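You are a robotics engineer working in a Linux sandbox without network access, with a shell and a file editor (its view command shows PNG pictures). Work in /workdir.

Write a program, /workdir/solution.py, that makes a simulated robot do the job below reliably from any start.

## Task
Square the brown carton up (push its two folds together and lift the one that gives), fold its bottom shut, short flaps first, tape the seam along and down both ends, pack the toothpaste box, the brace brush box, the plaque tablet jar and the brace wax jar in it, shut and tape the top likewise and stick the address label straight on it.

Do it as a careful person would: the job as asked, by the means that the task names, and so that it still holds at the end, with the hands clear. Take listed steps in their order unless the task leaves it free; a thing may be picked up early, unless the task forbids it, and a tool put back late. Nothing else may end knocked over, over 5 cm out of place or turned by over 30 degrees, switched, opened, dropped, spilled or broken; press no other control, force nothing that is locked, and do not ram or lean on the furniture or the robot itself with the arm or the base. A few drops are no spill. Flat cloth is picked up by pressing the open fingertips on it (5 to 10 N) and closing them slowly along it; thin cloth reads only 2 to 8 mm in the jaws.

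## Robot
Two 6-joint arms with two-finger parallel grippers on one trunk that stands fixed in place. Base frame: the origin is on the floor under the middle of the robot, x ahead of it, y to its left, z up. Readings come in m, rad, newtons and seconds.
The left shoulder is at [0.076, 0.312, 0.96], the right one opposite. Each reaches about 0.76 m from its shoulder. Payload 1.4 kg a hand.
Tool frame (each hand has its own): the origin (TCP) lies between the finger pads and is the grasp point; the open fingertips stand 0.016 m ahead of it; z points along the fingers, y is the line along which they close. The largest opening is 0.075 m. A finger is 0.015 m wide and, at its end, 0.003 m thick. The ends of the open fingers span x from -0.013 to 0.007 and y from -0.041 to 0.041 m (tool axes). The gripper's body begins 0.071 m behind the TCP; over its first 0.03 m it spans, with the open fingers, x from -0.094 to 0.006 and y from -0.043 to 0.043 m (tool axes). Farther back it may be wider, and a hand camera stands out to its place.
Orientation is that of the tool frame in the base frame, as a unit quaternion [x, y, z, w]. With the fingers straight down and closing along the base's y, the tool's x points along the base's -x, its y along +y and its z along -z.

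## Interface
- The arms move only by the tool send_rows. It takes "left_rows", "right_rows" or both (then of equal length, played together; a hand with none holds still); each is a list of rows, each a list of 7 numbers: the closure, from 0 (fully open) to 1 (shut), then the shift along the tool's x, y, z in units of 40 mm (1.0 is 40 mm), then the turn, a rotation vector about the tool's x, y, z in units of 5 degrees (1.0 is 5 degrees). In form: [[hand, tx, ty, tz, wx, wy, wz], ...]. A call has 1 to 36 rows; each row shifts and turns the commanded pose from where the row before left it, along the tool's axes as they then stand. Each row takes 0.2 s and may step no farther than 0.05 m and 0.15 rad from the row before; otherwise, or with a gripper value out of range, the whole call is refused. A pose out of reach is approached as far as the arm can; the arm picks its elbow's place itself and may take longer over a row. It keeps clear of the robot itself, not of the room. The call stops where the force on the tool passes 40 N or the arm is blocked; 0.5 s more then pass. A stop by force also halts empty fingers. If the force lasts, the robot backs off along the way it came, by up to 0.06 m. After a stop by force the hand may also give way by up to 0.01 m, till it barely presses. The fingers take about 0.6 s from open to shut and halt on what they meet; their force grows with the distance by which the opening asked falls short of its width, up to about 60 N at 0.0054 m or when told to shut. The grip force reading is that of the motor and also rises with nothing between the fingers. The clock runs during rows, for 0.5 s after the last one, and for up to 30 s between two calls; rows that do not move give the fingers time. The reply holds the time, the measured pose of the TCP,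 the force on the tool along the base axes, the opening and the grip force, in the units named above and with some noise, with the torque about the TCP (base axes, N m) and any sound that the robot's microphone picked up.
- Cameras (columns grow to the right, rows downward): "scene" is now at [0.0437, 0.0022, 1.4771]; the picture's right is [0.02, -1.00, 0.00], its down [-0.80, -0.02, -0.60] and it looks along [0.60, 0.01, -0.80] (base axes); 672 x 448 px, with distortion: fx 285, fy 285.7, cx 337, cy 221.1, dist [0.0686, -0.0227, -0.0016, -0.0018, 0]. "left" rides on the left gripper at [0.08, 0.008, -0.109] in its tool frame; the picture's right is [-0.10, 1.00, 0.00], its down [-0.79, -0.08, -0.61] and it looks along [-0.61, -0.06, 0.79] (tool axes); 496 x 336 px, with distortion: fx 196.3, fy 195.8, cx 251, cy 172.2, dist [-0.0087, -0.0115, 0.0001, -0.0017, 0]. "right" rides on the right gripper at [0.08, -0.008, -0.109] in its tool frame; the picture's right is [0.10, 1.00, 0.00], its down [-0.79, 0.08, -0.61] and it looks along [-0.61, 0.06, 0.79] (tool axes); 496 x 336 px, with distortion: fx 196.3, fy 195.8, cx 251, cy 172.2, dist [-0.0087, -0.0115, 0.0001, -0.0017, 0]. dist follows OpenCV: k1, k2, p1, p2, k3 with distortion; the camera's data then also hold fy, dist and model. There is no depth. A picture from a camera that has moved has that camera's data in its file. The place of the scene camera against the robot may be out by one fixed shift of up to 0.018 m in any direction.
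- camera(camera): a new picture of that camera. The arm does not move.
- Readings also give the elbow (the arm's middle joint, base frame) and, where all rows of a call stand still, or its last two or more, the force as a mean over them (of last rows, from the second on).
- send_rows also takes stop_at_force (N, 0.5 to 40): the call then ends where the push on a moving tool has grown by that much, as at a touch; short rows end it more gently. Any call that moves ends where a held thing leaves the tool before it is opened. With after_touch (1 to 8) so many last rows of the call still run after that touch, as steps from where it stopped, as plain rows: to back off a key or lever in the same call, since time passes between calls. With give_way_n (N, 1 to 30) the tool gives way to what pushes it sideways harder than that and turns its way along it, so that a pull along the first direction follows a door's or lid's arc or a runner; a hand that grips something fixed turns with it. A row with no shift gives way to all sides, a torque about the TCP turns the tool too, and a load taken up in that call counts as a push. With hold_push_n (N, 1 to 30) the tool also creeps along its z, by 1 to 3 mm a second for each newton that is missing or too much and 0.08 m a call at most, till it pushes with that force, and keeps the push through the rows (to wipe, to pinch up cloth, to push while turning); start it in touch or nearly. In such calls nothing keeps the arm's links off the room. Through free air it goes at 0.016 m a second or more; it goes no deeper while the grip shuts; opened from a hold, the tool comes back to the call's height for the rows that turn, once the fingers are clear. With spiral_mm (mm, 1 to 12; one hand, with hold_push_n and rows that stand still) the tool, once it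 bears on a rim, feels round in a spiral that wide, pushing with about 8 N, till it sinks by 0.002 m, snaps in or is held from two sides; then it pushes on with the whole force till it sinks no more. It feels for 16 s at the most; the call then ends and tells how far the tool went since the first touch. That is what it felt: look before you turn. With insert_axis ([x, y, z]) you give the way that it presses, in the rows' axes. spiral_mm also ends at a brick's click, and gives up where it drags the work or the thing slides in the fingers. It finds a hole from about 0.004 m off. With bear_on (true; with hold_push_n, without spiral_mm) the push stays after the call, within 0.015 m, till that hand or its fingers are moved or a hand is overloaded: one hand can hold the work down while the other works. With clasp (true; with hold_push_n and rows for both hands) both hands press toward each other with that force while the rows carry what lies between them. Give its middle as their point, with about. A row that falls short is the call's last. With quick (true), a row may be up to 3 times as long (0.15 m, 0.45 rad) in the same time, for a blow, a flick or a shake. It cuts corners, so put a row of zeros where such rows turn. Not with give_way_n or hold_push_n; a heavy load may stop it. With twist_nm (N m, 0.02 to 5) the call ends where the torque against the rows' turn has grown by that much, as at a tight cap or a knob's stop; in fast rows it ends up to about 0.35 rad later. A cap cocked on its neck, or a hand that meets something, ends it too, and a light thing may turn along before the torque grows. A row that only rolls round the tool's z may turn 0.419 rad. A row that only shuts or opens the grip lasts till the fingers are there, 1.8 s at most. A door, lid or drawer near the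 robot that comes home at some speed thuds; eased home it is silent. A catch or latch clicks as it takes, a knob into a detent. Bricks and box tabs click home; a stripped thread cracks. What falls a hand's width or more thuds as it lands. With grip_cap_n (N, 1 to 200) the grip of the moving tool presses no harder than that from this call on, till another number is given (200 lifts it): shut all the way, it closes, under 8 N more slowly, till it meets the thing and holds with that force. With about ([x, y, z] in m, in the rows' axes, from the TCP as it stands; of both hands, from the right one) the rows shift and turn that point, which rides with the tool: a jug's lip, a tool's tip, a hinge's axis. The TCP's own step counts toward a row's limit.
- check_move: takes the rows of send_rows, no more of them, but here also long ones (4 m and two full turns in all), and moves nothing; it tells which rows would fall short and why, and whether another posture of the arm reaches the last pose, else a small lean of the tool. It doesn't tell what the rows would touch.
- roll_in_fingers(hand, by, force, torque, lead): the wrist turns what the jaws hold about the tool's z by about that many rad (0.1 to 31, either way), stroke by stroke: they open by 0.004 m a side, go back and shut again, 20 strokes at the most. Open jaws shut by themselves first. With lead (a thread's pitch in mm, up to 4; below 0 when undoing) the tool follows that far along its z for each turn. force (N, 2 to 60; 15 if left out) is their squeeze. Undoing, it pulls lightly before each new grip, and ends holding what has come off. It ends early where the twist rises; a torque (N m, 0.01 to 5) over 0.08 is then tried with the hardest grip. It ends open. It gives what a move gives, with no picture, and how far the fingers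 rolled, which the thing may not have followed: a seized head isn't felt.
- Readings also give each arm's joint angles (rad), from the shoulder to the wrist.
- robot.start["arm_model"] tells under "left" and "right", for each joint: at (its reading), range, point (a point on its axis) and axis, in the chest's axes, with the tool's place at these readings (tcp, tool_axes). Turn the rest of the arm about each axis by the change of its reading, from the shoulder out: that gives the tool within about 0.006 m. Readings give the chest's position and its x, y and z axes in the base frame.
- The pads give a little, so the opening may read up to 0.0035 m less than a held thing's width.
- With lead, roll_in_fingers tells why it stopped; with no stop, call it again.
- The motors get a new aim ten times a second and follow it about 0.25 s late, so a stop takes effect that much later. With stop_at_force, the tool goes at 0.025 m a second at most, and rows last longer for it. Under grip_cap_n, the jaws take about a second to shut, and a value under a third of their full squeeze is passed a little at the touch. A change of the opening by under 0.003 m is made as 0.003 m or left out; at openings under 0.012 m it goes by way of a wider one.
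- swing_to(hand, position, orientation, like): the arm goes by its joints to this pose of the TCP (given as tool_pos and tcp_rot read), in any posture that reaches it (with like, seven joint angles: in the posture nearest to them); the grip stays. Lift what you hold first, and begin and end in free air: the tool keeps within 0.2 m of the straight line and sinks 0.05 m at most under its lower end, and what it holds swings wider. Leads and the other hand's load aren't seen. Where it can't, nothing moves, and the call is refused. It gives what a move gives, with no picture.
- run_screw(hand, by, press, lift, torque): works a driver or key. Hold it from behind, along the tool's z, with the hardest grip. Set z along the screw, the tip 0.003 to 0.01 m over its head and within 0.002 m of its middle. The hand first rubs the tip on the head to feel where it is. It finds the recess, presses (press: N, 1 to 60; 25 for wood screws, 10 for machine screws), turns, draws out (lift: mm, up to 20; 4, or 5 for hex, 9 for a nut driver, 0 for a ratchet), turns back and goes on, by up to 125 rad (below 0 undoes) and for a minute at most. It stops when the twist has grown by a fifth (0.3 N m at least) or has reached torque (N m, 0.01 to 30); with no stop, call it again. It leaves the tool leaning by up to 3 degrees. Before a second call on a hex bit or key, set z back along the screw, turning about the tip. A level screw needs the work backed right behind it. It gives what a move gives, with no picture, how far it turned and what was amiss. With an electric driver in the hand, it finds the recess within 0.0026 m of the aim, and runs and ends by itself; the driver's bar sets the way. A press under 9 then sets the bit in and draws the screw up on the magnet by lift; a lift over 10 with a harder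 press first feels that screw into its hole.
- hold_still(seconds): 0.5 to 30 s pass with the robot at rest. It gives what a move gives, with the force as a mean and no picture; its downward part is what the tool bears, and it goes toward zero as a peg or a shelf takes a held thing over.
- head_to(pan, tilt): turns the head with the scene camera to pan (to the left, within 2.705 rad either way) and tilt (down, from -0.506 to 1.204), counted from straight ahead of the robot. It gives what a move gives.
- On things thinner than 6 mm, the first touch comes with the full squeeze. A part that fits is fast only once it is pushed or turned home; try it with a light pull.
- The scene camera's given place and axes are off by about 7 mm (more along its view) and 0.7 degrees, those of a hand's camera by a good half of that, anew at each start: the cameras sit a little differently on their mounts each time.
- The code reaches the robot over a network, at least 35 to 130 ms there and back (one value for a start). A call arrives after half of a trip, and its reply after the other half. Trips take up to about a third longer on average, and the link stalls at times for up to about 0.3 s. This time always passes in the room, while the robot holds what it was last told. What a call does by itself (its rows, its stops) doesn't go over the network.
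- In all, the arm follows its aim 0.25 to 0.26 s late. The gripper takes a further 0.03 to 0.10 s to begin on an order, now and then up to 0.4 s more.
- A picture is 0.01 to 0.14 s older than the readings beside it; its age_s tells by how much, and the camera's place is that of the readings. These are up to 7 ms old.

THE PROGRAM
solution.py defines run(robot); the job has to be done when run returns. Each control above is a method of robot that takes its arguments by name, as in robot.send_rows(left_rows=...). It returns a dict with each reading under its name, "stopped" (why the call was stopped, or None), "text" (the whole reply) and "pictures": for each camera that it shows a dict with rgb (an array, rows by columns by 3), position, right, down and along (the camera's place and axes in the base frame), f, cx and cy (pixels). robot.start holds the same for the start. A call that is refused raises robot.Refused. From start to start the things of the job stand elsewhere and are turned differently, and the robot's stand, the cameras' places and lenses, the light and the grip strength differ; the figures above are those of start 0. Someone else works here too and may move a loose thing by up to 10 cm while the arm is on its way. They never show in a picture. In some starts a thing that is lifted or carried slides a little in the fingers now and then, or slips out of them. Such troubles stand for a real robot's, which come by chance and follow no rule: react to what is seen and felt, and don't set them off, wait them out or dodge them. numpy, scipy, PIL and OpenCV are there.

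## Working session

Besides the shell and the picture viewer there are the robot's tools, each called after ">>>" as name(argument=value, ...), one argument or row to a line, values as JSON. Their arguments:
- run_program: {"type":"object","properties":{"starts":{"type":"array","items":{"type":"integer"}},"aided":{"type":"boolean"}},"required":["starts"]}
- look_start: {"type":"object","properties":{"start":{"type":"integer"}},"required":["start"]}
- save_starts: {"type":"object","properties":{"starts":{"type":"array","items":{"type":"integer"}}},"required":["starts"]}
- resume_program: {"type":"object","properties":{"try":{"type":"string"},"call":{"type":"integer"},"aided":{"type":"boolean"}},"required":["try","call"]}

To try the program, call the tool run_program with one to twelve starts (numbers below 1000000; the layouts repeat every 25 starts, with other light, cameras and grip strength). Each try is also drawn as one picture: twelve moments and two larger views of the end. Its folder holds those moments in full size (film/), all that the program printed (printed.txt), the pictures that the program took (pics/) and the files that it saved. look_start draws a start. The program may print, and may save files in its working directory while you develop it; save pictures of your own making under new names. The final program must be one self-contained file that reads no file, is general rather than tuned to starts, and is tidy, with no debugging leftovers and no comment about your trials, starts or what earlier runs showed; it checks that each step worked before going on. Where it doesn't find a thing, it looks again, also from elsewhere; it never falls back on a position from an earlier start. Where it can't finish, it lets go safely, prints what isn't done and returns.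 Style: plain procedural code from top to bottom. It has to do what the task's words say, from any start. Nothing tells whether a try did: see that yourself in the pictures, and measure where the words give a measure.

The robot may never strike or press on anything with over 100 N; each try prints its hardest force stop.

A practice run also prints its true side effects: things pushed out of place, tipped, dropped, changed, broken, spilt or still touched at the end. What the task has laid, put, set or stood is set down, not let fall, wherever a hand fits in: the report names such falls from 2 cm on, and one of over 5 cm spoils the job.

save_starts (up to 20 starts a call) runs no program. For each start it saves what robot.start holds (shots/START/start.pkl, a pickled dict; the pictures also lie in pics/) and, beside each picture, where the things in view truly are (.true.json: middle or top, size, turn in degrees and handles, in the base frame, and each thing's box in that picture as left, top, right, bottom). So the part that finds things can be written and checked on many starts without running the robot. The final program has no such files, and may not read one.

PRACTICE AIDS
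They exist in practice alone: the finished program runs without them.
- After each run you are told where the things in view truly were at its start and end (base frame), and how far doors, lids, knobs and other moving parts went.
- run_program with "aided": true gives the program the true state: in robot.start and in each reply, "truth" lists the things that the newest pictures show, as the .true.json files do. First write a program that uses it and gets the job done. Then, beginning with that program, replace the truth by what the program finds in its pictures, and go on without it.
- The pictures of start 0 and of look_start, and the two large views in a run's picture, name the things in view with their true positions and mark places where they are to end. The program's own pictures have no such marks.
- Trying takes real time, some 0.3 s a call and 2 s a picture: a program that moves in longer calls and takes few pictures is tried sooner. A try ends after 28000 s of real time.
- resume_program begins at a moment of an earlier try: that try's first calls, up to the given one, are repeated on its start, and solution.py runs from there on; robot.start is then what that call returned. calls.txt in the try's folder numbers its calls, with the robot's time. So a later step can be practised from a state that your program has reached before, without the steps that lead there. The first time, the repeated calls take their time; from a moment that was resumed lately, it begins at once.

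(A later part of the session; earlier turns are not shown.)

```bash
cd /workdir && cat dev/core.py
```

```text
"""Square up a flat carton, tape its bottom, pack it, tape its top and label it.

Poses are (position, rotation matrix) in a calibrated frame in which the table top is level.
The carton's own axes are v (across the seam), u (along the seam) and w (toward the flaps being worked).
"""
import re
from contextlib import suppress
from types import SimpleNamespace

import cv2
import numpy as np
from scipy.linalg import block_diag
from scipy.ndimage import gaussian_filter1d, map_coordinates, maximum_filter1d, uniform_filter1d
from scipy.optimize import least_squares
from scipy.spatial.transform import Rotation

S = SimpleNamespace()
SIDES = ("left", "right")
TABLE = 0.74
JAWS = 0.075
TIP = 0.016


class Trouble(Exception):
    """A step did not work out."""


def require(condition, what):
    if not condition:
        raise Trouble(what)


# ---------------------------------------------------------------- geometry

def V(*values):
    return np.array(values, float)


X, Y, Z = np.eye(3)
DOWN = np.diag([-1.0, 1.0, -1.0])


def size(v):
    return float(np.linalg.norm(v))


def unit(v):
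    return np.asarray(v, float) / size(v)


def sin(degrees):
    return np.sin(np.radians(degrees))


def cos(degrees):
    return np.cos(np.radians(degrees))


def heading(v):
    return float(np.degrees(np.arctan2(v[1], v[0])))


def wrap(degrees, period=360):
    return (degrees + period / 2) % period - period / 2


def rot(axis, degrees):
    K = np.array([[0, -axis[2], axis[1]], [axis[2], 0, -axis[0]], [-axis[1], axis[0], 0]])
    return np.eye(3) + sin(degrees) * K + (1 - cos(degrees)) * K @ K


def rz(degrees):
    return rot(Z, degrees)


def turned(vector):
    return Rotation.from_rotvec(vector, degrees=True).as_matrix()


def turn_of(R):
    return Rotation.from_matrix(R).as_rotvec(degrees=True)


def lean(azimuth, tilt, roll=0):
    """Fingers down, then tilted to point toward the azimuth, then rolled about themselves."""
    return rz(azimuth) @ rot(Y, -tilt) @ DOWN @ rz(roll)


def on_table(p, height=0.0):
    return V(p[0], p[1], TABLE + height)


def between(a, b, share, pivot):
    """A pose part way from a to b, such that the tool's point pivot goes straight."""
    R = a[1] @ turned(share * turn_of(a[1].T @ b[1]))
    return (1 - share) * (a[0] + a[1] @ pivot) + share * (b[0] + b[1] @ pivot) - R @ pivot, R


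# ---------------------------------------------------------------- the arms' kinematics

LIMITS = np.array([[-148, 173], [-88, 118], [24, 175], [-88, 88], [2, 178], [-118, 118]])
STIFFNESS = np.radians([80, 80, 80, 10, 10, 10])
MIRROR = {"left": -1, "right": 1}
UPPER_ARM, FOREARM, ELBOW_KINK = 0.264, 0.2523, 13.76


def joints(side, p, R):
    """Joint angles in degrees that put the TCP at this pose."""
    s = MIRROR[side]
    wrist = p - 0.1663 * R[:, 2] - 0.044 * R[:, 0] - V(0.06, -0.3 * s, 0.96)
    azimuth = heading(wrist)
    ahead, normal = rz(azimuth).T[:2]
    pitch = wrap(heading([R[:, 2] @ ahead, -R[2, 2]]) - 65) + 65
    below = np.cross(normal, ahead * cos(pitch) - Z * sin(pitch))
    a, b = wrist @ ahead - 0.02 - 0.074 * cos(pitch), wrist[2] + 0.074 * sin(pitch)
    bend = np.degrees(np.arccos(np.clip((a * a + b * b - UPPER_ARM ** 2 - FOREARM ** 2) / (2 * UPPER_ARM * FOREARM), -1, 1)))
    shoulder = heading([b, a]) - heading([UPPER_ARM + FOREARM * cos(bend), FOREARM * sin(bend)])
    elbow = bend + ELBOW_KINK
    return V(s * azimuth, shoulder, elbow, pitch + 90 - shoulder - elbow,
             90 - s * np.degrees(np.arcsin(np.clip(R[:, 2] @ normal, -1, 1))),
             s * heading([R[:, 0] @ below, R[:, 0] @ np.cross(R[:, 2], below)]))


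def links(side, q):
    """TCP position, TCP rotation, and a point on and the direction of each joint's axis."""
    s = MIRROR[side]
    A1 = rz(s * q[0])
    A2 = A1 @ rot(Y, q[1])
    A3 = A2 @ rot(Y, q[2] - 90)
    A4 = A3 @ rot(Y, q[3])
    A5 = A4 @ rz(s * (90 - q[4]))
    R = A5 @ rot(X, s * q[5]) @ rot(Y, 90)
    points = np.cumsum([V(0.06, -0.3 * s, 0.96), A1 @ V(0.02, 0, 0), A2 @ V(0, 0, UPPER_ARM),
                        A3 @ V(0.245, 0, 0.06), A4 @ V(0.074, 0, 0), np.zeros(3)], axis=0)
    axes = np.array([s * Z, A1[:, 1], A1[:, 1], A1[:, 1], -s * A4[:, 2], s * A5[:, 0]])
    return points[-1] + R @ V(0.044, 0, 0.1663), R, points, axes


def bent(side, p, R, change):
    """The pose after the joints have turned by a further small change."""
    q = joints(side, p, R)
    (a, A), (b, B) = links(side, q)[:2], links(side, q + change)[:2]
    return p + b - a, B @ A.T @ R


# The calibration vector: shift and turn of the scene camera, then for each arm its joint offsets,
# the shift of its foot, and shift and turn of its camera. What is known of the thing in view follows.
FIRST = {"left": 6, "right": 21}
DOUBT = np.r_[[0.009] * 3, [0.5] * 3, np.tile(np.r_[[0.25] * 3, [2.2] * 3, [0.006] * 3, [0.0035] * 3, [0.22] * 3], 2)]
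N = len(DOUBT)


def true_pose(side, p, R, x=None):
    x = (S.x if x is None else x)[FIRST[side]:]
    p, R = bent(side, p, R, x[:6])
    return p + x[6:9], R


def motor_pose(side, p, R):
    x = S.x[FIRST[side]:]
    return bent(side, p - x[6:9], R, -x[:6])


def room(side, p, R):
    """Degrees left to the nearest joint limit, with nearness to the robot's trunk counted likewise."""
    p, R = motor_pose(side, p, R)
    q = joints(side, p, R)
    camera, back, forearm = p + R @ V(0.088, 0, -0.118), p + R @ V(-0.094, 0, -0.085), links(side, q)[2][3]
    parts = (camera, 0.18, 0.88), (back, 0.205, 0.9), (forearm, 0.21, 0.92), (forearm, 0.17, 0.96)
    trunk = min(max(point[0] - ahead, point[2] - above) for point, ahead, above in parts)
    return min((q - LIMITS[:, 0]).min(), (LIMITS[:, 1] - q).min(), 500 * trunk)


def reachable(side, p, R):
    """This pose, or else the one that keeps the working point's place and leans as little as the joints' limits need."""
    def misfit(q):
        a, A = links(side, q)[:2]
        return np.r_[2000 * (a - p + (A - R) @ S.pivot[side]), turn_of(R.T @ A)]

    q, (low, high) = joints(side, p, R), (LIMITS + [2, -2]).T
    if (low <= q).all() and (q <= high).all():
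        return p, R
    return links(side, least_squares(misfit, np.clip(q, low + 1, high - 1), bounds=(low, high), max_nfev=30).x)[:2]


def loaded(side, p, R, *loads):
    """The aim at which the soft arm stands at (p, R) while it exerts the (force, point) loads."""
    points, axes = links(side, joints(side, p, R))[2:]
    torque = sum(np.cross(axes, point - points) @ force for force, point in loads)
    return bent(side, p, R, torque / STIFFNESS)


def at(side, point, R, force=None, gap=None):
    """A way point with the fingertips at a point, pushing with a force, and the jaws this far apart."""
    p = point - R[:, 2] * TIP
    if force is not None:
        p, R = loaded(side, p, R, (V(*force), point))
    return p, R, gap


# ---------------------------------------------------------------- moving

REST = {side: (V(0.24, -0.46 * s, 1.0), rz(-35 * s) @ DOWN) for side, s in MIRROR.items()}


def read_pose(side):
    return V(*S.reply[side + "_tool_pos"]), Rotation.from_quat(S.reply[side + "_tcp_rot"]).as_matrix()


def pose(side):
    return true_pose(side, *read_pose(side))


def aim(side):
    return true_pose(side, *S.aim[side])


def tips(side):
    p, R = pose(side)
    return p + R[:, 2] * TIP


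def opening(side):
    return S.reply[side + "_gripper_width"]


def short_steps(paths):
    """The paths with further poses put in wherever a step is longer than a row may be."""
    now, steps = dict(S.aim), {side: [] for side in paths}
    for stage in zip(*paths.values()):
        count = 1 + int(max(max(size(p - now[side][0]) / 0.048, size(turn_of(now[side][1].T @ R)) / 8.4)
                            for side, (p, R, _) in zip(paths, stage)))
        for side, (p, R, gap) in zip(paths, stage):
            steps[side] += [(*between(now[side], (p, R), k / count, np.zeros(3)), gap) for k in range(1, count + 1)]
            now[side] = p, R
    return steps


def play(paths, excuses=3, **options):
    """Send equally long paths of (position, rotation, gap), as the motors reckon them, for one or both hands.

    The path goes on after a row that fell a little short, and after empty fingers have brushed something.
    """
    paths = short_steps(paths)
    for first in range(0, max(map(len, paths.values())), 36):
        rows, ends = {}, {}
        for side, path in paths.items():
            p, R = S.aim[side]
            rows[side + "_rows"] = []
            for q, Q, gap in path[first:first + 36]:
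                row = [1 - gap / JAWS, *(R.T @ (q - p) / 0.04), *(turn_of(R.T @ Q) / 5)]
                rows[side + "_rows"].append([float(value) for value in row])
                p, R = q, Q
            ends[side] = (p, R), gap
        try:
            S.reply = S.robot.send_rows(**rows, **options)
        except S.robot.Refused as reason:
            raise Trouble(f"a move was refused ({reason})")
        text, stopped = S.reply["text"], S.reply["stopped"]
        S.heard += re.findall(r"\b(rip|snap)\b", text)
        cut = stopped or ("out of reach" in text and "out of reach")
        for side, (end, gap) in ends.items():
            S.aim[side], S.gap[side] = read_pose(side) if cut else end, gap
        if cut:
            short = re.search(r"row (\d+) \(.*short by ([\d.]+) m", text)
            emptied = re.search(r"row (\d+) \((\w+) hand\): the held thing left", cut)
            if excuses and short and not stopped and float(short[2]) < 0.015:
                done = int(short[1])
            elif excuses and emptied and not S.held[emptied[2]]:
                done = int(emptied[1]) - 1
            else:
                if emptied and opening(emptied[2]) < 0.015:
                    S.held[emptied[2]] = None
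                raise Trouble(f"a move was cut short ({cut})")
            return play({side: path[first + done:] or path[-1:] for side, path in paths.items()}, excuses - 1, **options)


def travel(ways, leg, wait, options):
    """Lead the hands through their way points together; leg says how one leads to the next. Jaws that hold a thing stay shut."""
    ways = {side: way if isinstance(way, list) else [way] for side, way in ways.items() if way is not None}
    now = {side: (*aim(side), S.gap[side]) for side in ways}
    paths = {side: [] for side in ways}
    for i in range(max(map(len, ways.values()))):
        legs = {}
        for side, way in ways.items():
            goal = (*way[min(i, len(way) - 1)][:2 if S.held[side] else 3], None)
            goal = tuple(old if new is None else new for old, new in zip(now[side], goal))
            legs[side], now[side] = leg(side, now[side], goal), goal
        count = max(int(steps) + 1 for steps, _ in legs.values())
        for side, (_, place) in legs.items():
            poses = [reachable(side, *motor_pose(side, *place(k / count))) for k in range(1, count + 1)]
            paths[side] += [(p, R, now[side][2]) for p, R in poses]
    play({side: path + path[-1:] * wait for side, path in paths.items()}, **options)


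def go(left=None, right=None, step=0.04, turn=7.0, wait=0, **options):
    """Straight lines of each hand's working point, by at most step metres and turn degrees a row."""
    def leg(side, a, b):
        pivot = S.pivot[side]
        shift = max(size(b[0] + b[1] @ pivot - a[0] - a[1] @ pivot), size(b[0] - a[0]))
        return max(shift / step, size(turn_of(a[1].T @ b[1])) / turn), lambda f: between(a, b, f, pivot)
    travel({"left": left, "right": right}, leg, wait, options)


def swing(left=None, right=None, wait=0, **options):
    """Straight lines in joint space, for long ways through free air."""
    def leg(side, a, b):
        q, r = joints(side, *a[:2]), joints(side, *b[:2])
        way = [links(side, q + f * (r - q))[:2] for f in np.linspace(0, 1, 9)]
        steps = max(max(size(n[0] - m[0]) / 0.043, size(turn_of(m[1].T @ n[1])) / 7.5) for m, n in zip(way, way[1:]))
        return 8 * steps, lambda f: b[:2] if f == 1 else links(side, q + f * (r - q))[:2]
    travel({"left": left, "right": right}, leg, wait, options)


def grip(side, gap, cap=200, wait=3, thing=None):
    """Move the jaws alone, and note what they hold from now on."""
    S.held[side] = None
    try:
        go(**{side: (*aim(side), gap)}, wait=wait, grip_cap_n=cap)
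    finally:
        S.held[side] = thing


def rest(*sides):
    """Straight up out of the work, then out of the scene camera's view."""
    ways = {}
    for side in sides or SIDES:
        p, R = aim(side)
        if size(p - REST[side][0]) > 0.02:
            high = [V(p[0], p[1], z) for z in np.arange(p[2], 0.985, 0.02) if room(side, V(p[0], p[1], z), R) > 0]
            ways[side] = [(high[-1] if high else p, R), REST[side]]
    if ways:
        swing(**ways)


# ---------------------------------------------------------------- seeing

def camera_pose(name, picture, x):
    p, R = V(*picture["position"]), np.array([picture["right"], picture["down"], picture["along"]], float).T
    if name == "scene":
        return p + x[:3], turned(x[3:6]) @ R
    offset, mount = S.mount[name]
    R = R @ mount.T
    p, R = true_pose(name, p - R @ offset, R, x)
    x = x[FIRST[name]:]
    return p + R @ (offset + x[9:12]), R @ turned(x[12:15]) @ mount


def develop(name, picture):
    """The undistorted picture with its camera's calibrated pose. Its log colours make shading additive."""
    K = np.array([[picture["f"], 0, picture["cx"]], [0, picture["fy"], picture["cy"]], [0, 0, 1]])
    rgb = cv2.undistort(np.ascontiguousarray(picture["rgb"]), K, np.array(picture["dist"], float))
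    p, R = camera_pose(name, picture, S.x)
    return SimpleNamespace(name=name, picture=picture, rgb=rgb, log=np.log(rgb.astype(np.float32) + 8), K=K, p=p, R=R)


def look(name):
    return develop(name, S.robot.camera(camera=name)["pictures"][name])


def pixels(view, points, camera=None):
    p, R = camera or (view.p, view.R)
    q = (points - p) @ R @ view.K.T
    return q[..., :2] / np.maximum(q[..., 2:], 1e-3)


def hidden(eye, points, quads):
    origin, a, b = quads[:, 0], quads[:, 1] - quads[:, 0], quads[:, 3] - quads[:, 0]
    normal, rays = np.cross(a, b), points - eye
    t = ((origin - eye) * normal).sum(1) / (rays @ normal.T + 1e-12)
    hit = eye + t[..., None] * rays[:, None] - origin
    s, r = (hit * a).sum(2) / (a * a).sum(1), (hit * b).sum(2) / (b * b).sum(1)
    before = (t > 0) & ((1 - t) * np.linalg.norm(rays, axis=1)[:, None] > 0.004)
    return (before & (abs(s - 0.5) < 0.52) & (abs(r - 0.5) < 0.52)).any(1)


def outline(view, shape, z, spacing):
    """Samples on the visible edges: a function giving their pixels for any z, and their normals."""
    def camera(z):
        return view.p + z[:3], turned(z[3:6]) @ view.R

    def edges(z):
        quads = shape(z[6:])
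        return quads.reshape(-1, 3), np.roll(quads, -1, 1).reshape(-1, 3)

    def place(z, ahead=0.0):
        a, b = edges(z)
        return pixels(view, a[i] + (f + ahead) * (b - a)[i], camera(z))

    (a, b), (eye, R) = edges(z), camera(z)
    counts = np.linalg.norm(a - b, axis=1) * view.K[0, 0] / np.linalg.norm((a + b) / 2 - eye, axis=1) / spacing
    counts = np.clip(counts, 1, 40).astype(int)
    i, f = np.repeat(np.arange(len(a)), counts), np.concatenate([(np.arange(k) + 0.5) / k for k in counts])[:, None]
    points, uv = a[i] + f * (b - a)[i], place(z)
    keep = ~hidden(eye, points, shape(z[6:])) & ((points - eye) @ R[:, 2] > 0.03)
    keep &= (uv > 2).all(1) & (uv < V(*view.log.shape[1::-1]) - 3).all(1)
    i, f, uv = i[keep], f[keep], uv[keep]
    keep = ~np.triu(np.linalg.norm(uv[:, None] - uv, axis=2) < 0.6 * spacing, 1).any(0)
    i, f = i[keep], f[keep]
    along = place(z, 0.01) - place(z)
    return place, along[:, ::-1] * [1, -1] / np.linalg.norm(along, axis=1)[:, None]


def edge_strength(view, uv, normal, reach, brown):
    """Edge strength at each half pixel along each sample's normal, and where a gripper hides it."""
    across, along = np.arange(-reach - 6, reach + 6.1, 0.5), np.arange(-4, 5)
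    grid = uv[:, None, None] + across[:, None, None] * normal[:, None, None] + along[:, None] * (normal[:, ::-1] * [1, -1])[:, None, None]
    colour = cv2.remap(view.log, grid.reshape(len(uv), -1, 2).astype(np.float32), None, cv2.INTER_LINEAR, borderValue=(2, 2, 2))
    colour = colour.reshape(len(uv), len(across), len(along), 3).mean(2)
    light, warmth = colour.mean(2), colour[..., 0] - colour[..., 2]
    both = np.stack([light, 2 * warmth], 2)
    steps = 2 * (gaussian_filter1d(both, 2, 1, order=1) - gaussian_filter1d(both, 5, 1, order=1))
    lines = 3.5 * gaussian_filter1d(both, 2.2, 1, order=2)
    e = np.sqrt((steps ** 2 + lines ** 2).sum(2))
    e = e / (e + 1.5 * uniform_filter1d(np.minimum(e, 0.03), 41, 1) + 0.004)
    e = e ** 3 * (e >= maximum_filter1d(e, 7, 1))
    dark = maximum_filter1d((warmth < 0.2) & (light < 4.4), 11, 1) & brown
    if brown:
        e = np.where(dark, 0.012, e * maximum_filter1d((warmth > 0.25) & (warmth < 1.0), 15, 1))
    return e[:, 12:-12], dark[:, 12:-12]


def fit(view, shape, mean, covariance, brown=True):
    """Match a shape's edges to a picture.

    The unknowns z are a shift and a turn of the camera followed by the shape's parameters. Many guesses
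    drawn from their prior climb to the nearest edges together and the best one is refined.
    """
    root, n = np.linalg.cholesky(covariance), len(mean)
    y, random = np.zeros(n), np.random.default_rng(0)
    for spread, blurs in ((1, (10, 7, 5, 3.5, 2.5, 2, 2)), (0.25, (5, 3.5, 2.5, 2, 1.5)), (0.05, (2, 1.5, 1.5))):
        z = mean + root @ y
        place, normal = outline(view, shape, z, 3.5 if view.name == "scene" else 6)
        if len(normal) < 15:
            return SimpleNamespace(z=mean, covariance=covariance, score=0, share=0, count=0)
        uv = place(z)
        J = np.stack([((place(z + 0.05 * column) - uv) * normal).sum(1) / 0.05 for column in root.T], 1)
        JJ = (J[:, :, None] * J[:, None]).reshape(len(J), -1)
        reach = int(min(2.5 * spread * np.median(np.linalg.norm(J, axis=1)) + 6, 60))
        strength, dark = edge_strength(view, uv, normal, reach, brown)
        offsets, rows = np.arange(strength.shape[1]) / 2 - reach, np.arange(len(uv))
        count = int(300 * spread)
        guesses = spread * random.normal(size=(count, n)) * random.uniform(0.2, 1.2, (count, 1))
        for blur in blurs:
            mass, moment = (2.5 * blur * gaussian_filter1d(t, blur, 1, mode="constant") for t in (strength, strength * offsets))
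            for _ in range(3):
                k = np.clip(np.rint(2 * (guesses @ J.T + reach)).astype(int), 0, len(offsets) - 1)
                near = mass[rows, k]
                weight = 1.2 * near / (near + 0.1) / blur ** 2
                information = (weight @ JJ).reshape(-1, n, n) + np.eye(n)
                pull = (weight * moment[rows, k] / (near + 1e-9)) @ J - y
                guesses = np.linalg.solve(information, pull[..., None])[..., 0]
        scores = 0.3 * np.log(1 + near / 0.1).sum(1) - ((guesses + y) ** 2).sum(1) / 2
        best = np.argmax(scores)
        y = y + guesses[best]
    seen = ~dark[rows, k[best]]
    hits = int((near[best] > 0.12)[seen].sum())
    return SimpleNamespace(z=mean + root @ y, covariance=root @ np.linalg.solve(information[best], root.T),
                           score=scores[best], share=hits / max(seen.sum(), 1), count=hits)


def follow(doubt):
    """Begin to estimate a new thing whose parameters are zero within these doubts."""
    S.x = np.r_[S.x[:N], np.zeros(len(doubt))]
    S.P = block_diag(S.P[:N, :N], np.diag(np.square(doubt)))


def sight(view, shape, brown=True):
    """Fit the followed thing in a view. The result's x and P are what the estimate would become (a Kalman step)."""
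    view.p, view.R = camera_pose(view.name, view.picture, S.x)
    H = block_diag(np.zeros((6, N)), np.eye(len(S.x) - N))
    for k in range(N):
        p, R = camera_pose(view.name, view.picture, S.x + 0.1 * DOUBT[k] * (np.arange(len(S.x)) == k))
        H[:6, k] = np.r_[p - view.p, turn_of(R @ view.R.T)] / (0.1 * DOUBT[k])
    noise = np.r_[[0.001] * 3, [0.05] * 3] if view.name == "scene" else np.r_[[0.0015] * 3, [0.25] * 3]
    prior = H @ S.P @ H.T + np.diag(np.r_[noise, np.full(len(S.x) - N, 1e-5)] ** 2)
    mean = np.r_[np.zeros(6), S.x[N:]]
    result = fit(view, shape, mean, prior, brown)
    gain = np.linalg.solve(prior, H @ S.P).T
    result.x, result.P = S.x + gain @ (result.z - mean), S.P - gain @ (prior - result.covariance) @ gain.T
    return result


def believe(result):
    S.x, S.P = result.x, (result.P + result.P.T) / 2


def begin(robot):
    S.robot, S.reply, S.heard, S.taped = robot, robot.start, [], False
    S.x, S.P = np.zeros(N), np.diag(DOUBT ** 2)
    S.aim = {side: read_pose(side) for side in SIDES}
    S.gap, S.held = dict.fromkeys(SIDES, JAWS), dict.fromkeys(SIDES)
    S.pivot = {side: TIP * Z for side in SIDES}
    S.mount, S.tint, S.home = {}, {}, None
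    S.box = carton(V(0.45, 0.03), 0, 178, lying=True)
    for side in SIDES:
        (p, R), picture = S.aim[side], robot.start["pictures"][side]
        axes = Rotation.from_matrix(np.array([picture["right"], picture["down"], picture["along"]], float).T).as_matrix()
        S.mount[side] = R.T @ (V(*picture["position"]) - p), R.T @ axes


# ---------------------------------------------------------------- the carton's shape

WIDTH, LENGTH, BOARD = 0.14, 0.2, 0.0035
HINGE = (0.0505, 0.0467)
FLAP = (0.0705, 0.072)


def panels(skew, upper, lower):
    """Middle planes of walls and flaps in the carton's axes. upper: angles of the far, left, near and right flap."""
    a, b = WIDTH / 2 * V(sin(skew), cos(skew), 0), LENGTH / 2 * Y
    corners, quads = [a - b, a + b, b - a, -a - b], []
    for i in range(4):
        edge = unit(corners[(i + 1) % 4] - corners[i])
        inward, half = V(-edge[1], edge[0], 0), HINGE[i % 2] * Z
        p, q = corners[i] - inward * BOARD / 2, corners[(i + 1) % 4] - inward * BOARD / 2
        quads.append([p - half, q - half, q + half, p + half])
        p, q = p + 0.002 * edge, q - 0.002 * edge
        for sign, angle in ((1, upper[i]), (-1, lower)):
            flap = FLAP[i % 2] * (sign * Z * cos(angle) + inward * sin(angle))
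            quads.append([p + sign * half, q + sign * half, q + sign * half + flap, p + sign * half + flap])
    return np.array(quads)


def changed(box, t):
    """The carton with its place, yaw, skew and flap angles changed by t."""
    return SimpleNamespace(c=box.c + V(t[0], t[1], 0), yaw=box.yaw + t[2], skew=box.skew + t[3],
                           upper=box.upper + t[4:8], lower=box.lower, lying=box.lying)


def carton_quads(box):
    """box.c is the middle of the face that it rests on."""
    quads = panels(box.skew, box.upper, box.lower)
    if box.lying:
        quads = (quads - quads[6].mean(0)) @ rot(Y, -90).T + Z * BOARD / 2
    else:
        quads = quads + Z * (HINGE[0] + (BOARD / 2 if box.lower else FLAP[0]))
    return quads @ rz(box.yaw).T + box.c


def carton(c, yaw, skew, upper=(0, 0, 0, 0), lower=0, lying=False):
    return SimpleNamespace(c=on_table(c), yaw=yaw, skew=skew, upper=V(*upper), lower=lower, lying=lying)


def shape_of(box):
    """The panels whose edges show, as a function of the changes t. Of a shut top only the rim shows."""
    def quads(t):
        panel = carton_quads(changed(box, t))
        if box.upper.min() < 80:
            return panel
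        walls = panel[::3] + V(0, 0, 1, 1)[:, None] * Z * (HINGE[0] + BOARD - V(*HINGE, *HINGE))[:, None, None]
        return np.r_[walls, panel[2::3][:0 if box.lower else 4], walls[None, :, 3]]
    return quads
```

```bash
cd /workdir && sed -n 1,480p dev/job.py
```

```text
def within(box, v, u, height):
    """A point given by its place over the carton's footprint and its height over the table."""
    return box.c + rz(box.yaw) @ V(v, u, height)


def relative(box, point):
    return (point - box.c) @ rz(box.yaw)


def outside(points, box, half=(0.0735, 0.1035)):
    """How far points lie from a rectangle on the table, by default the footprint of the standing carton."""
    return np.linalg.norm(np.maximum(abs(relative(box, points))[..., :2] - half, 0), axis=-1)


# ---------------------------------------------------------------- finding the carton, and calibrating on it

def sample(view, points):
    """Log colours at these points of the room."""
    uv = pixels(view, points).astype(np.float32)
    colours = cv2.remap(view.log, uv.reshape(-1, uv.shape[-2], 2), None, cv2.INTER_LINEAR)
    return colours.reshape(*uv.shape[:-1], 3)


def faces(box):
    """Points spread over the carton's panels."""
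    quads, shares = carton_quads(box), np.linspace(0.08, 0.92, 4)
    return np.concatenate([quads[:, 0] + a * (quads[:, 1] - quads[:, 0]) + b * (quads[:, 3] - quads[:, 0])
                           for a in shares for b in shares])


def unevenness(view, points):
    """How far the colours at these points are from being one and the same brown, or tape."""
    colours = sample(view, points)
    warmth = colours[..., 0] - colours[..., 2]
    middle = np.median(warmth, axis=-1)
    off = warmth - middle[..., None]
    return np.where(S.taped & (off > 0.28), 0, np.minimum(abs(off), 0.1)).mean(-1) + (abs(middle - 0.65) > 0.35)


def likely_places(view, box, reach, turn):
    """Places around the expected one at which the carton's outline would hold the most even brown."""
    steps = np.arange(-reach, reach + 0.001, 0.012)
    shifts = np.array([V(x, y, 0) for x in steps for y in steps])
    points, ranked = faces(box) - box.c, []
    for yaw in np.arange(-turn, turn + 1, 5):
        uneven = unevenness(view, box.c + shifts[:, None] + points @ rz(yaw).T)
        ranked.append((uneven.min(), *shifts[uneven.argmin(), :2], yaw))
    return [changed(box, np.r_[t[1:], np.zeros(5)]) for t in sorted(ranked)[:4]]


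def expect(box, place=0.012, yaw=4.0, skew=2.0, flaps=3.0):
    """Follow the carton anew from this guess, with these doubts."""
    S.box = S.guess = box
    follow(np.r_[place, place, yaw, skew, np.broadcast_to(flaps, 4)])


def accept(result):
    believe(result)
    S.box = changed(S.guess, S.x[N:])


def find_carton(*guesses, reach=0.12, turn=20, **doubts):
    """With the arms out of the way, search the scene picture for the carton in any of the guessed states."""
    rest()
    view, results = look("scene"), []
    for box in [box for guess in guesses for box in [guess] + likely_places(view, guess, reach, turn)]:
        expect(box, **doubts)
        result = sight(view, shape_of(box))
        view.p, view.R = camera_pose("scene", view.picture, result.x)
        results.append((result.score - 800 * unevenness(view, faces(changed(box, result.x[N:]))), result, box))
    _, result, box = max(results, key=lambda entry: entry[0]); say("  scene", [f"{e[0]:.0f}/{e[1].score:.0f}" for e in results], f"{result.share:.2f}")
    require(result.share > 0.3, "the carton is not to be seen")
    expect(box, **doubts)
    accept(result)
    S.view = develop("scene", view.picture)
    return S.box


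def glance(side, view=None):
    """Improve what is known of the carton and of this arm from its camera. Tells whether the carton was there."""
    result = sight(view or look(side), shape_of(S.guess))
    there = result.count * result.share > 7
    if there:
        accept(result)
    return there


def facing(target, R, distance):
    """The pose from which a hand's camera has the target just above its fingertips."""
    return target - distance * unit(R @ V(-0.36, 0, 1)) - R @ V(0.08, 0, -0.109), R, JAWS


def correct(measure, measured, doubt):
    """A Kalman step for a direct measurement."""
    H = np.array([(measure(S.x + step) - measure(S.x)) / 1e-4 for step in 1e-4 * np.eye(len(S.x))]).T
    gain = np.linalg.solve(H @ S.P @ H.T + doubt ** 2 * np.eye(len(H)), H @ S.P).T
    believe(SimpleNamespace(x=S.x + gain @ (measured - measure(S.x)), P=S.P - gain @ H @ S.P))


def calibrate_mount(side, views):
    """Place a hand's camera by its open fingertips, the only dark things that all its views share."""
    def expected(x):
        (offset, mount), x = S.mount[side], x[FIRST[side]:]
        corners = np.array([V(0.005, y, TIP) for y in (-0.039, 0.039)])
        return pixels(views[0], corners, (offset + x[9:12], turned(x[12:15]) @ mount)).ravel()

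    light, found = np.max([view.rgb[..., 0] for view in views], axis=0).astype(np.float32), []
    for u, v in np.rint(expected(S.x)).astype(int).reshape(2, 2):
        patch = cv2.resize(light[v - 18:v + 22, u - 22:u + 22], None, fx=4, fy=4, interpolation=cv2.INTER_CUBIC)
        dark = patch < (np.percentile(patch, 4) + np.percentile(patch[:40], 30)) / 2
        labels = cv2.connectedComponents(dark.astype(np.uint8))[1]
        rows, columns = np.nonzero(labels == np.bincount(labels[-8:][dark[-8:]], minlength=2).argmax())
        top = rows < rows.min() + 5
        found += [u - 22 + (columns[top].mean() - 1.5) / 4, v - 18 + (rows.min() - 2) / 4]
    error = found - expected(S.x)
    if abs(error).max() < 17 and abs(error[1] - error[3]) < 3.5:
        correct(expected, V(*found), 0.7)


def calibrate():
    """Find the flat carton, then learn each arm's joint offsets from three views of it."""
    S.x, S.P = np.zeros(N), np.diag(DOUBT ** 2)
    box = find_carton(S.box, reach=0.2, turn=30, skew=0.2, flaps=0.3)
    S.tint["scene"] = np.median(sample(S.view, faces(box)), axis=0)
    for side, s in MIRROR.items():
        views = []
        for azimuth, tilt, roll in ((40, 22, 0), (65, 30, 75), (45, 25, -65)):
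            swing(**{side: facing(within(box, 0, -0.07, 0), lean(azimuth * s, tilt, roll * s), 0.32)}, wait=1)
            views.append(look(side))
        rest(side)
        calibrate_mount(side, views)
        require(sum(glance(side, view) for view in views) > 1, "the carton was not to be seen from the hand")
        S.tint[side] = np.median([np.median(sample(view, faces(S.box)[::2]), axis=0) for view in views], axis=0)
    box = S.box
    require(size(find_carton(box, skew=0.2, flaps=0.3).c - box.c) < 0.008, "the carton has moved")


# ---------------------------------------------------------------- finding the other things by their colours

# Each test takes red over green, green over blue and lightness, all as logarithms and relative to the carton.
COLOURS = {
    "red": lambda a, b, light: (a > 0.42) & (b < 0.12),
    "orange": lambda a, b, light: (a > 0.1) & (a < 0.5) & (b > 0.25),
    "purple": lambda a, b, light: (a > -0.1) & (b < -0.6),
    "green": lambda a, b, light: (a < -0.42) & (b > -0.22),
    "blue": lambda a, b, light: (a < -0.27) & (b < -0.48) & (b < 0.6 * a - 0.1),
    "dark": lambda a, b, light: (b < -0.25) & (a > -0.5) & (light < -0.25),
    "white": lambda a, b, light: (b < -0.15) & (light > 0.28),
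    "pale": lambda a, b, light: (b < -0.15) & (light > -0.15),
    "grey": lambda a, b, light: (abs(a + 0.2) < 0.13) & (abs(b + 0.31) < 0.15),
    "not wood": lambda a, b, light: b < -0.15,
}
CELL = 0.0015


def coloured(view, colour, points=None):
    """Which of these points of the room, or else which pixels, show the colour."""
    c = (view.log if points is None else sample(view, points)) - S.tint[view.name]
    return COLOURS[colour](c[..., 0] - c[..., 1], c[..., 1] - c[..., 2], c.mean(-1)) & (c.mean(-1) > -2.5)


def colour_map(view, colour, height, middle, half):
    """Where a level square shows the colour, with x along the columns, and the place of its first cell."""
    xs, ys = middle[:2, None] + np.arange(-half, half, CELL)
    points = np.stack(np.broadcast_arrays(xs, ys[:, None], TABLE + height), -1)
    return coloured(view, colour, points).astype(np.uint8), points[0, 0, :2]


def morphed(mask, operation, width):
    return cv2.morphologyEx(mask, operation, cv2.getStructuringElement(cv2.MORPH_ELLIPSE, (int(width / CELL) | 1,) * 2))


def patch(view, colour, height, sides, near, reach, join=0.005, yaw=0):
    """The patch of a colour, this high over the table and near a place and yaw, whose sides are most like those given."""
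    mask, origin = colour_map(view, colour, height, near, reach + sides[0])
    for operation, width in ((cv2.MORPH_OPEN, 0.004), (cv2.MORPH_CLOSE, join), (cv2.MORPH_OPEN, min(sides[1] / 4, 0.018))):
        mask = morphed(mask, operation, width)
        contours = cv2.findContours(mask, cv2.RETR_EXTERNAL, cv2.CHAIN_APPROX_NONE)[0]
        cv2.drawContours(mask, contours, -1, 1, cv2.FILLED)
    found = []
    for contour in contours:
        corners = cv2.boxPoints(cv2.minAreaRect(contour)) * CELL + origin
        short, long = sorted(corners[[0, 2]] - corners[1], key=size)
        misfit = max(abs(size(long) - sides[0]), abs(size(short) - sides[1])) / (0.012 + 0.12 * sides[0])
        if misfit < 1 and size(corners.mean(0) - near[:2]) < reach:
            found.append(SimpleNamespace(c=on_table(corners.mean(0)), yaw=yaw + wrap(heading(long) - yaw, 180), misfit=misfit))
    return min(found, key=lambda thing: thing.misfit, default=None)


def wheel(pitch):
    """From the table under the middle of its handle to the middle of its roll, for a gun on its edge; and the handle's height."""
    ahead, _, up = rot(Y, pitch) @ V(HUB[0], 0, -0.024)
    return V(ahead, 0, 0.055), 0.055 - up


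def gun_marks(side, pitch):
    """Groups of points on the gun, each with its colour and weight. Upside down, a side plate covers the roll."""
    handle = [V(x, 0, 0.038) for x in np.linspace(-0.06, 0.04, 8)]
    around = [V(x, y, 0.035) for x in (-0.06, -0.02, 0.02) for y in (-0.03, 0.03)] + [V(-0.085, 0, 0.035)] * 2
    rim = [HUB + V(0.048 * cos(a), 0.048 * sin(a), 0.048) for a in range(-15, 196, 30)]
    core = [HUB + V(0.025 * cos(a), 0.025 * sin(a), 0.055) for a in range(0, 360, 45)]
    plate = [V(x, y, 0.058) for x in (0.07, 0.11, 0.15) for y in (-0.018, 0.018)] + [V(0.18, -0.012, 0.065), V(0.205, -0.03, 0.065)]
    head = [(rim, "orange", 1), (rim, "red", 0.5), (core, "red", 0.25)]
    if side < 0:
        head = [(plate, "grey", 1), (rim[2:6], "grey", -1), (around, "grey", -0.5), (rim[2:6], "orange", 0.25)]
    if side == 0:
        middle, height = wheel(pitch)
        roller = [V(ROLLER[0], y, 0.07) for y in (-0.012, 0, 0.012)]
        handle, around, roller = ((points - 0.038 * Z) @ rot(Y, pitch).T + height * Z for points in (handle, around, roller))
        tread = [middle + V(0.04 * sin(a), y, 0.04 * cos(a)) for a in range(-60, 61, 20) for y in (0, 0.015)]
        head = [(tread, "orange", 0.75), (tread, "red", -1), (roller, "orange", 0.35)]
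    return [(points * V(1, side or 1, 1), colour, weight) for points, colour, weight in [(handle, "red", 1), (around, "red", -1), *head]]


def by_handle(view, gun):
    """The lying gun placed exactly by its handle, if that is about where it is expected."""
    handle = gun.side and patch(view, "red", 0.025 + 0.004 * gun.side, (0.133, 0.03), gun.c, 0.035, yaw=gun.yaw)
    return handle and SimpleNamespace(c=handle.c, yaw=handle.yaw, side=gun.side)


def see_gun(view, near, reach):
    """The gun, by the middle of its handle. Its yaw points to the roller; its side is -1 upside down and 0 on its edge."""
    found = [SimpleNamespace(score=0)]
    for side, pitch in ((1, 0), (-1, 0), (0, -21), (0, 48), (0, -3), (0, 25)):
        marks = gun_marks(side, pitch)
        mask, origin = colour_map(view, "red", marks[0][0][:, 2].mean(), near, reach)
        cells = np.argwhere(morphed(mask, cv2.MORPH_OPEN, 0.012)[::3, ::3])
        places = np.c_[origin + 3 * CELL * cells[:, ::-1], np.full(len(cells), TABLE)]
        for yaw in range(-180, 180, 3) if len(places) else ():
            scores = sum(weight * coloured(view, colour, places[:, None] + points @ rz(yaw).T).mean(1) for points, colour, weight in marks)
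            found.append(SimpleNamespace(c=places[scores == scores.max()].mean(0), yaw=yaw, side=side, pitch=pitch, score=scores.max()))
    gun = max(found, key=lambda gun: gun.score); say("  gun", view.name, gun.score and (mm(gun.c[:2]), gun.yaw, gun.side, gun.pitch), [round(max([g.score for g in found[1:] if (g.side, g.pitch) == k] + [0]), 2) for k in ((1, 0), (-1, 0), (0, -21), (0, 48))])
    return (by_handle(view, gun) or gun) if gun.score > 1.6 else None


def survey():
    """Note where the tray, the gun, the label feeder and the table's front edge are."""
    view, c = look("scene"), S.box.c
    S.tray = patch(view, "not wood", 0.008, (0.282, 0.172), c + 0.24 * Y, 0.2)
    S.gun = see_gun(view, c - 0.33 * Y, 0.3)
    S.feeder = patch(view, "dark", 0.0375, (0.16, 0.155), c - 0.48 * Y, 0.25, join=0.012)
    require(S.tray and S.gun and S.feeder, "the tray, the tape gun and the label feeder are not all to be seen")
    line = on_table(S.tray.c) - np.arange(0.15, 0.3, CELL)[:, None] * X
    S.front = line[coloured(view, "not wood", line).argmax(), 0]


def plan():
    """Choose where the carton is squared up, where it is stood and packed, where it is taped, and where the gun waits."""
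    S.spot = on_table(V(max(0.39, S.tray.c[0] - 0.1), S.tray.c[1] - 0.245))
    S.stand = on_table(V(max(0.42, S.tray.c[0] - 0.11), min(S.spot[1], 0.03)))
    S.bench = carton(V(min(S.tray.c[0] + 0.045, 0.465), min(S.tray.c[1] - 0.25, 0.02)), 54, 90)
    S.parking = parking_place(); say("park", mm(S.parking.c), round(S.parking.yaw))


# ---------------------------------------------------------------- the tape gun

# Places in the gun's axes, from the middle of its handle: x toward the roller, y toward the roll, z up as it lies.
ROLLER, HUB, WEIGHT = V(0.233, -0.032, 0), V(0.122, 0.03, 0), V(0.112, 0.016, -0.004)
GRASPS = {"plain": (V(0.018, 0, -0.002), lean(0, 20)), "reversed": (V(0.047, 0, -0.002), lean(0, 20, 180)),
          "from the far side": (V(0.02, 0, -0.002), lean(0, -20, 180)), "by the end": (V(-0.045, 0, 0), lean(0, 0, 180))}


def hub(gun):
    return gun.c + rz(gun.yaw) @ HUB


def lying(gun, lift=0.0):
    """The place of the roller and the axes of a gun on the table."""
    return gun.c + rz(gun.yaw) @ ROLLER + (0.029 + lift) * Z, rz(gun.yaw)


def holding(roller, G, force=(0, 0, 0), carried=1.0, grasp=None):
    """The way point at which the held gun has this roller place and these axes, and pushes with a force."""
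    offset, R = grasp or S.grasp
    loads = (4 * carried * Z, roller + G @ (WEIGHT - ROLLER)), (V(*force), roller)
    return loaded("right", roller + G @ (offset - ROLLER), G @ R, *loads)


def held_gun():
    (p, R), (offset, turn) = pose("right"), S.grasp
    return p + R @ turn.T @ (ROLLER - offset), R @ turn.T


def find_gun():
    """Look for the gun in the scene picture, or else from the right hand, which sees behind the carton."""
    rest()
    gun = see_gun(look("scene"), V(0.55, -0.2), 0.45)
    if not gun:
        swing(right=at("right", V(0.5, -0.25, 1.0), lean(35, 30), gap=JAWS), wait=1)
        gun = see_gun(look("right"), V(0.65, -0.1), 0.3)
    require(gun, "the tape gun is not to be seen")
    return gun


def grip_gun(way, cap=200):
    def over(lift, back=0.0):
        roller, G = lying(S.gun, lift)
        return (*holding(roller - back * G[:, 0], G, carried=0), 0.055)

    S.grasp = GRASPS[way]
    for _ in range(4):
        swing(right=over(0.1, 0.04 * (way == "plain")), wait=1)
        view = look("right")
        before, S.gun = S.gun, by_handle(view, S.gun) or see_gun(view, S.gun.c, 0.15) or find_gun()
        require(S.gun.side == before.side, "the tape gun does not lie as it seemed to")
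        if size(S.gun.c - before.c) < 0.02:
            break
    S.home = S.home or S.gun
    swing(right=over(0.08))
    go(right=[over(0.05), over(0)], step=0.015)
    grip("right", 0, cap, wait=3 if cap > 60 else 12, thing="gun")
    require(0.017 < opening("right") < 0.026, "the tape gun's handle was missed")


def take_gun(way):
    grip_gun(way)
    S.pivot["right"] = S.grasp[1].T @ (ROLLER - S.grasp[0])
    go(right=holding(*lying(S.gun, 0.015)), step=0.01)


def aloft(place):
    """The gun flat above a place, higher than the label feeder and away from the carton."""
    roller, G = lying(place, 0.1)
    return holding(roller - max(roller[1] - S.bench.c[1] + 0.21, 0.04) * Y, G)


def lift_gun():
    go(right=[holding(*lying(S.gun, 0.08)), aloft(S.gun)], step=0.025)


def lay_gun(place, low=False):
    if not low:
        swing(right=aloft(place))
    go(right=[holding(*lying(place, lift)) for lift in (0.08, 0.012)[low:]], step=0.03)
    go(right=holding(*lying(place, -0.002), carried=0), step=0.005)
    S.gun, S.pivot["right"] = place, TIP * Z
    grip("right", 0.055, wait=2)
    go(right=(aim("right")[0] + 0.1 * Z, None))


def leeway(gun):
    """How far the parts of a gun lying like this keep from the carton's places, the label feeder and the table's front edge."""
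    def beside(c, half):
        return outside(points, SimpleNamespace(c=c, yaw=0), half)

    discs = np.array([V(-0.065, 0, 0), V(0, 0, 0), V(0.06, 0, 0), HUB, V(0.19, -0.01, 0), ROLLER])
    points = gun.c + discs * V(1, gun.side, 1) @ rz(gun.yaw).T
    gaps = np.array([beside(S.bench.c, 0) - 0.127, beside(S.bench.c - 0.05 * X, (0.12, 0.105)),
                     beside(S.feeder.c - 0.01 * X, (0.075, 0.064)), S.tray.c[0] + 0.19 - points[:, 0]])
    return np.r_[(gaps - V(0.05, 0.04, 0.035, 0.058, 0.03, 0.02)).min(1), points[3, 0] - S.front - 0.05]


def move_gun(way, place):
    """Carry the gun to a place: low over the table, unless something is in the way."""
    def stop(share):
        yaw = S.gun.yaw + share * wrap(place.yaw - S.gun.yaw)
        return SimpleNamespace(c=(1 - share) * hub(S.gun) + share * hub(place) - rz(yaw) @ HUB, yaw=yaw, side=1)

    take_gun(way)
    stops = [stop(share) for share in np.linspace(0, 1, 7)]
    path = [holding(*lying(gun, 0.025)) for gun in stops]
    low = bool(min(leeway(gun)[[0, 2]].min() for gun in stops) > -0.01 and min(room("right", *p) for p in path) > 0); say("  low", low)
    if low:
        go(right=path, step=0.02, turn=5)
    else:
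        lift_gun()
    lay_gun(place, low)


def parking_place():
    """A free place where the gun lies across the arm, so that the wrist can take it in either grasp."""
    ranked = []
    for x in np.arange(0.25, 0.59, 0.015):
        for y in np.arange(-0.52, -0.2, 0.015):
            for across in (67, 76, 85, 94, 103):
                gun = SimpleNamespace(c=on_table(V(x, y)), yaw=heading(V(x - 0.06, y + 0.3)) + across, side=1)
                way = size(hub(gun) - S.gun.c)
                ranked.append((min(leeway(gun).min(), 0.035) - 0.0004 * abs(across - 85) - 0.01 * way, gun))
    for _, gun in sorted(ranked, key=lambda entry: -entry[0]):
        if min(room("right", *holding(*lying(gun, lift), grasp=grasp)) for grasp in (GRASPS["plain"], GRASPS["reversed"]) for lift in (0, 0.1)) > 5:
            return gun
    raise Trouble("there is no room to turn the tape gun")


def clearance(p, R):
    """How far a hand at this pose keeps from the carton and the label feeder, and its camera from the table."""
    points = p + np.array([V(0, 0, 0), V(-0.044, 0, -0.09), V(0.09, 0, -0.118)]) @ R.T
    feeder = np.hypot(outside(points, S.feeder, 0.06), np.maximum(points[:, 2] - TABLE - 0.075, 0))
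    return min(*(np.minimum(outside(points, S.box), feeder) - V(0.025, 0.055, 0.025)), points[2, 2] - TABLE - 0.015)


def lane():
    """The y of the free strip of table between the carton and the label feeder."""
    return (S.bench.c[1] + S.feeder.c[1]) / 2 - 0.035


def easiest(poses, pointing, rolls=(0,)):
    """The lean of the right hand, as near a direction as may be, for which these poses keep clear of its limits and of things."""
    def merit(R):
        return min(6, *[min(room("right", *p[:2]), 500 * clearance(*p[:2])) for p in poses(R)]) + R[:, 2] @ pointing

    R = max((lean(azimuth, tilt, roll) for roll in rolls for azimuth in range(-60, 61, 15) for tilt in range(10, 86, 5)), key=merit); say("  lean", np.round(R[:, 2], 2), round(merit(R), 1))
    require(merit(R) > -3, "the tape gun lies out of reach")
    return R


def topple_gun():
    """Push a gun that stands on its edge over by a rising stroke on its roll, to the side that has more room."""
    def merit(side):
        fallen = SimpleNamespace(c=S.gun.c - side * (height + 0.027) * G[:, 1], yaw=S.gun.yaw + side * S.gun.pitch, side=side)
        return np.minimum(leeway(fallen), 0) @ V(1, 0, 3, 1.5, 3) + 0.01 * side

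    def sweep(R):
        stages = (-0.065, 0.17), (-0.065, 0.012), (0.045, 0.055), (0.025, 0.17)
        return [at("right", S.gun.c + G @ middle + along * way + lift * Z, R, gap=0) for along, lift in stages]

    G, (middle, height) = rz(S.gun.yaw), wheel(S.gun.pitch)
    way = -max((1, -1), key=merit) * G[:, 1]; say("  topple", mm(S.gun.c + G @ middle), np.round(way, 2), round(merit(1), 3), round(merit(-1), 3))
    above, beside, beyond, off = sweep(easiest(sweep, 0.6 * way - 0.4 * G[:, 0] - Z, (0, 90, -90)))
    swing(right=above)
    go(right=beside, step=0.025)
    go(right=beyond, step=0.006); tr("toppled", *gn())
    go(right=off)


def draw_gun():
    """Press on the roll of a gun that cannot be gripped where it lies, and slide it into the lane, lengthwise and nearer."""
    def press(share, R, lift=0.0, down=0.0):
        return at("right", start + share * shift + lift * Z, rz(share * turn) @ R, down * (0.4 * share * unit(shift) - Z), 0.05)

    start = S.gun.c + rz(S.gun.yaw) @ (WEIGHT * V(1, S.gun.side, 0)) + 0.057 * Z
    aside = lane() - start[1]
    shift = V(max(S.front + 0.13, 0.4) - start[0] if abs(aside) < 0.07 else 0, aside, 0)
    shift, turn = unit(shift) * min(size(shift), 0.14), -np.clip(wrap(S.gun.yaw, 180), -35, 35)
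    R = easiest(lambda R: [press(share, R) for share in (0, 0.5, 1)], -Z); say("  draw", mm(start), mm(shift), round(turn))
    swing(right=press(0, R, 0.08))
    go(right=press(0, R, 0.04), step=0.02)
    for lift in (0.012, -0.002):
        go(right=press(0, R, lift), step=0.005)
        if tips("right")[2] > start[2] + lift + 0.01:
            start[2] = tips("right")[2]
            break
    go(right=press(0, R, down=10), step=0.005); tr("on roll", mm(tips("right") - start))
    go(right=[press(share, R, down=10) for share in (0.5, 1)], step=0.008, turn=2.3); tr("drawn", mm(tips("right") - start))
    point, R = tips("right"), pose("right")[1]
    go(right=[at("right", point, R, -4 * Z), at("right", point + 0.06 * Z, R)], step=0.015)


def turn_gun_over():
    """Grip the handle's end so lightly that the gun hangs down from the fingers, and lay it in the lane on its other side."""
    def hand(point, R, load=4.0):
        return loaded("right", point, R, (load * Z, point))

    def arc(foot, angle, yaw, lift=0.0):
        return foot + 0.28 * (Z * sin(angle) - rz(yaw)[:, 0] * cos(angle)) + (0.029 - 0.017 * sin(angle) + lift) * Z

    grip_gun("by the end", 12)
    yaw, R = S.gun.yaw, aim("right")[1]
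    foot = S.gun.c + 0.235 * rz(yaw)[:, 0]
    go(right=[hand(arc(foot - back * rz(yaw)[:, 0], angle, yaw), R, 2) for angle, back in ((20, 0), (45, 0.06), (70, 0.13))], step=0.012); tr("raised", *gn())
    go(right=hand(arc(foot - 0.21 * rz(yaw)[:, 0], 90, yaw, 0.025), R), step=0.012); tr("hangs", *gn())
    grip("right", 0, thing="gun")
    foot = on_table(V(max(S.front + 0.33, 0.64), lane()))
    swing(right=hand(arc(foot - 0.21 * X, 90, 0, 0.035), lean(0, 20))); tr("turned", *gn())
    go(right=[hand(arc(foot - 0.12 * X, 70, 0, 0.035), lean(0, 35)), hand(arc(foot, 45, 0, 0.03), lean(0, 55))], step=0.012, turn=3)
    go(right=[hand(arc(foot, angle, 0), lean(0, tilt), 0) for angle, tilt in ((35, 55), (20, 45), (6, 30))], step=0.012, turn=3); tr("low", *gn())
    grip("right", 0, 12, thing="gun")
    go(right=hand(arc(foot, 0, 0, -0.002), lean(0, 25), -3), step=0.005); tr("laid", *gn())
    grip("right", 0.055, wait=2)
    go(right=(aim("right")[0] + 0.1 * Z, None))


def park_gun():
    """Bring the gun to its parking place, right side up, from wherever it lies."""
    def fits(way):
        poses = [holding(*lying(place, lift), grasp=GRASPS[way]) for place in (S.gun, S.parking) for lift in (0, 0.1)]
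        return clearance(*poses[0]) > 0 and min(room("right", *p) for p in poses) > -2
```

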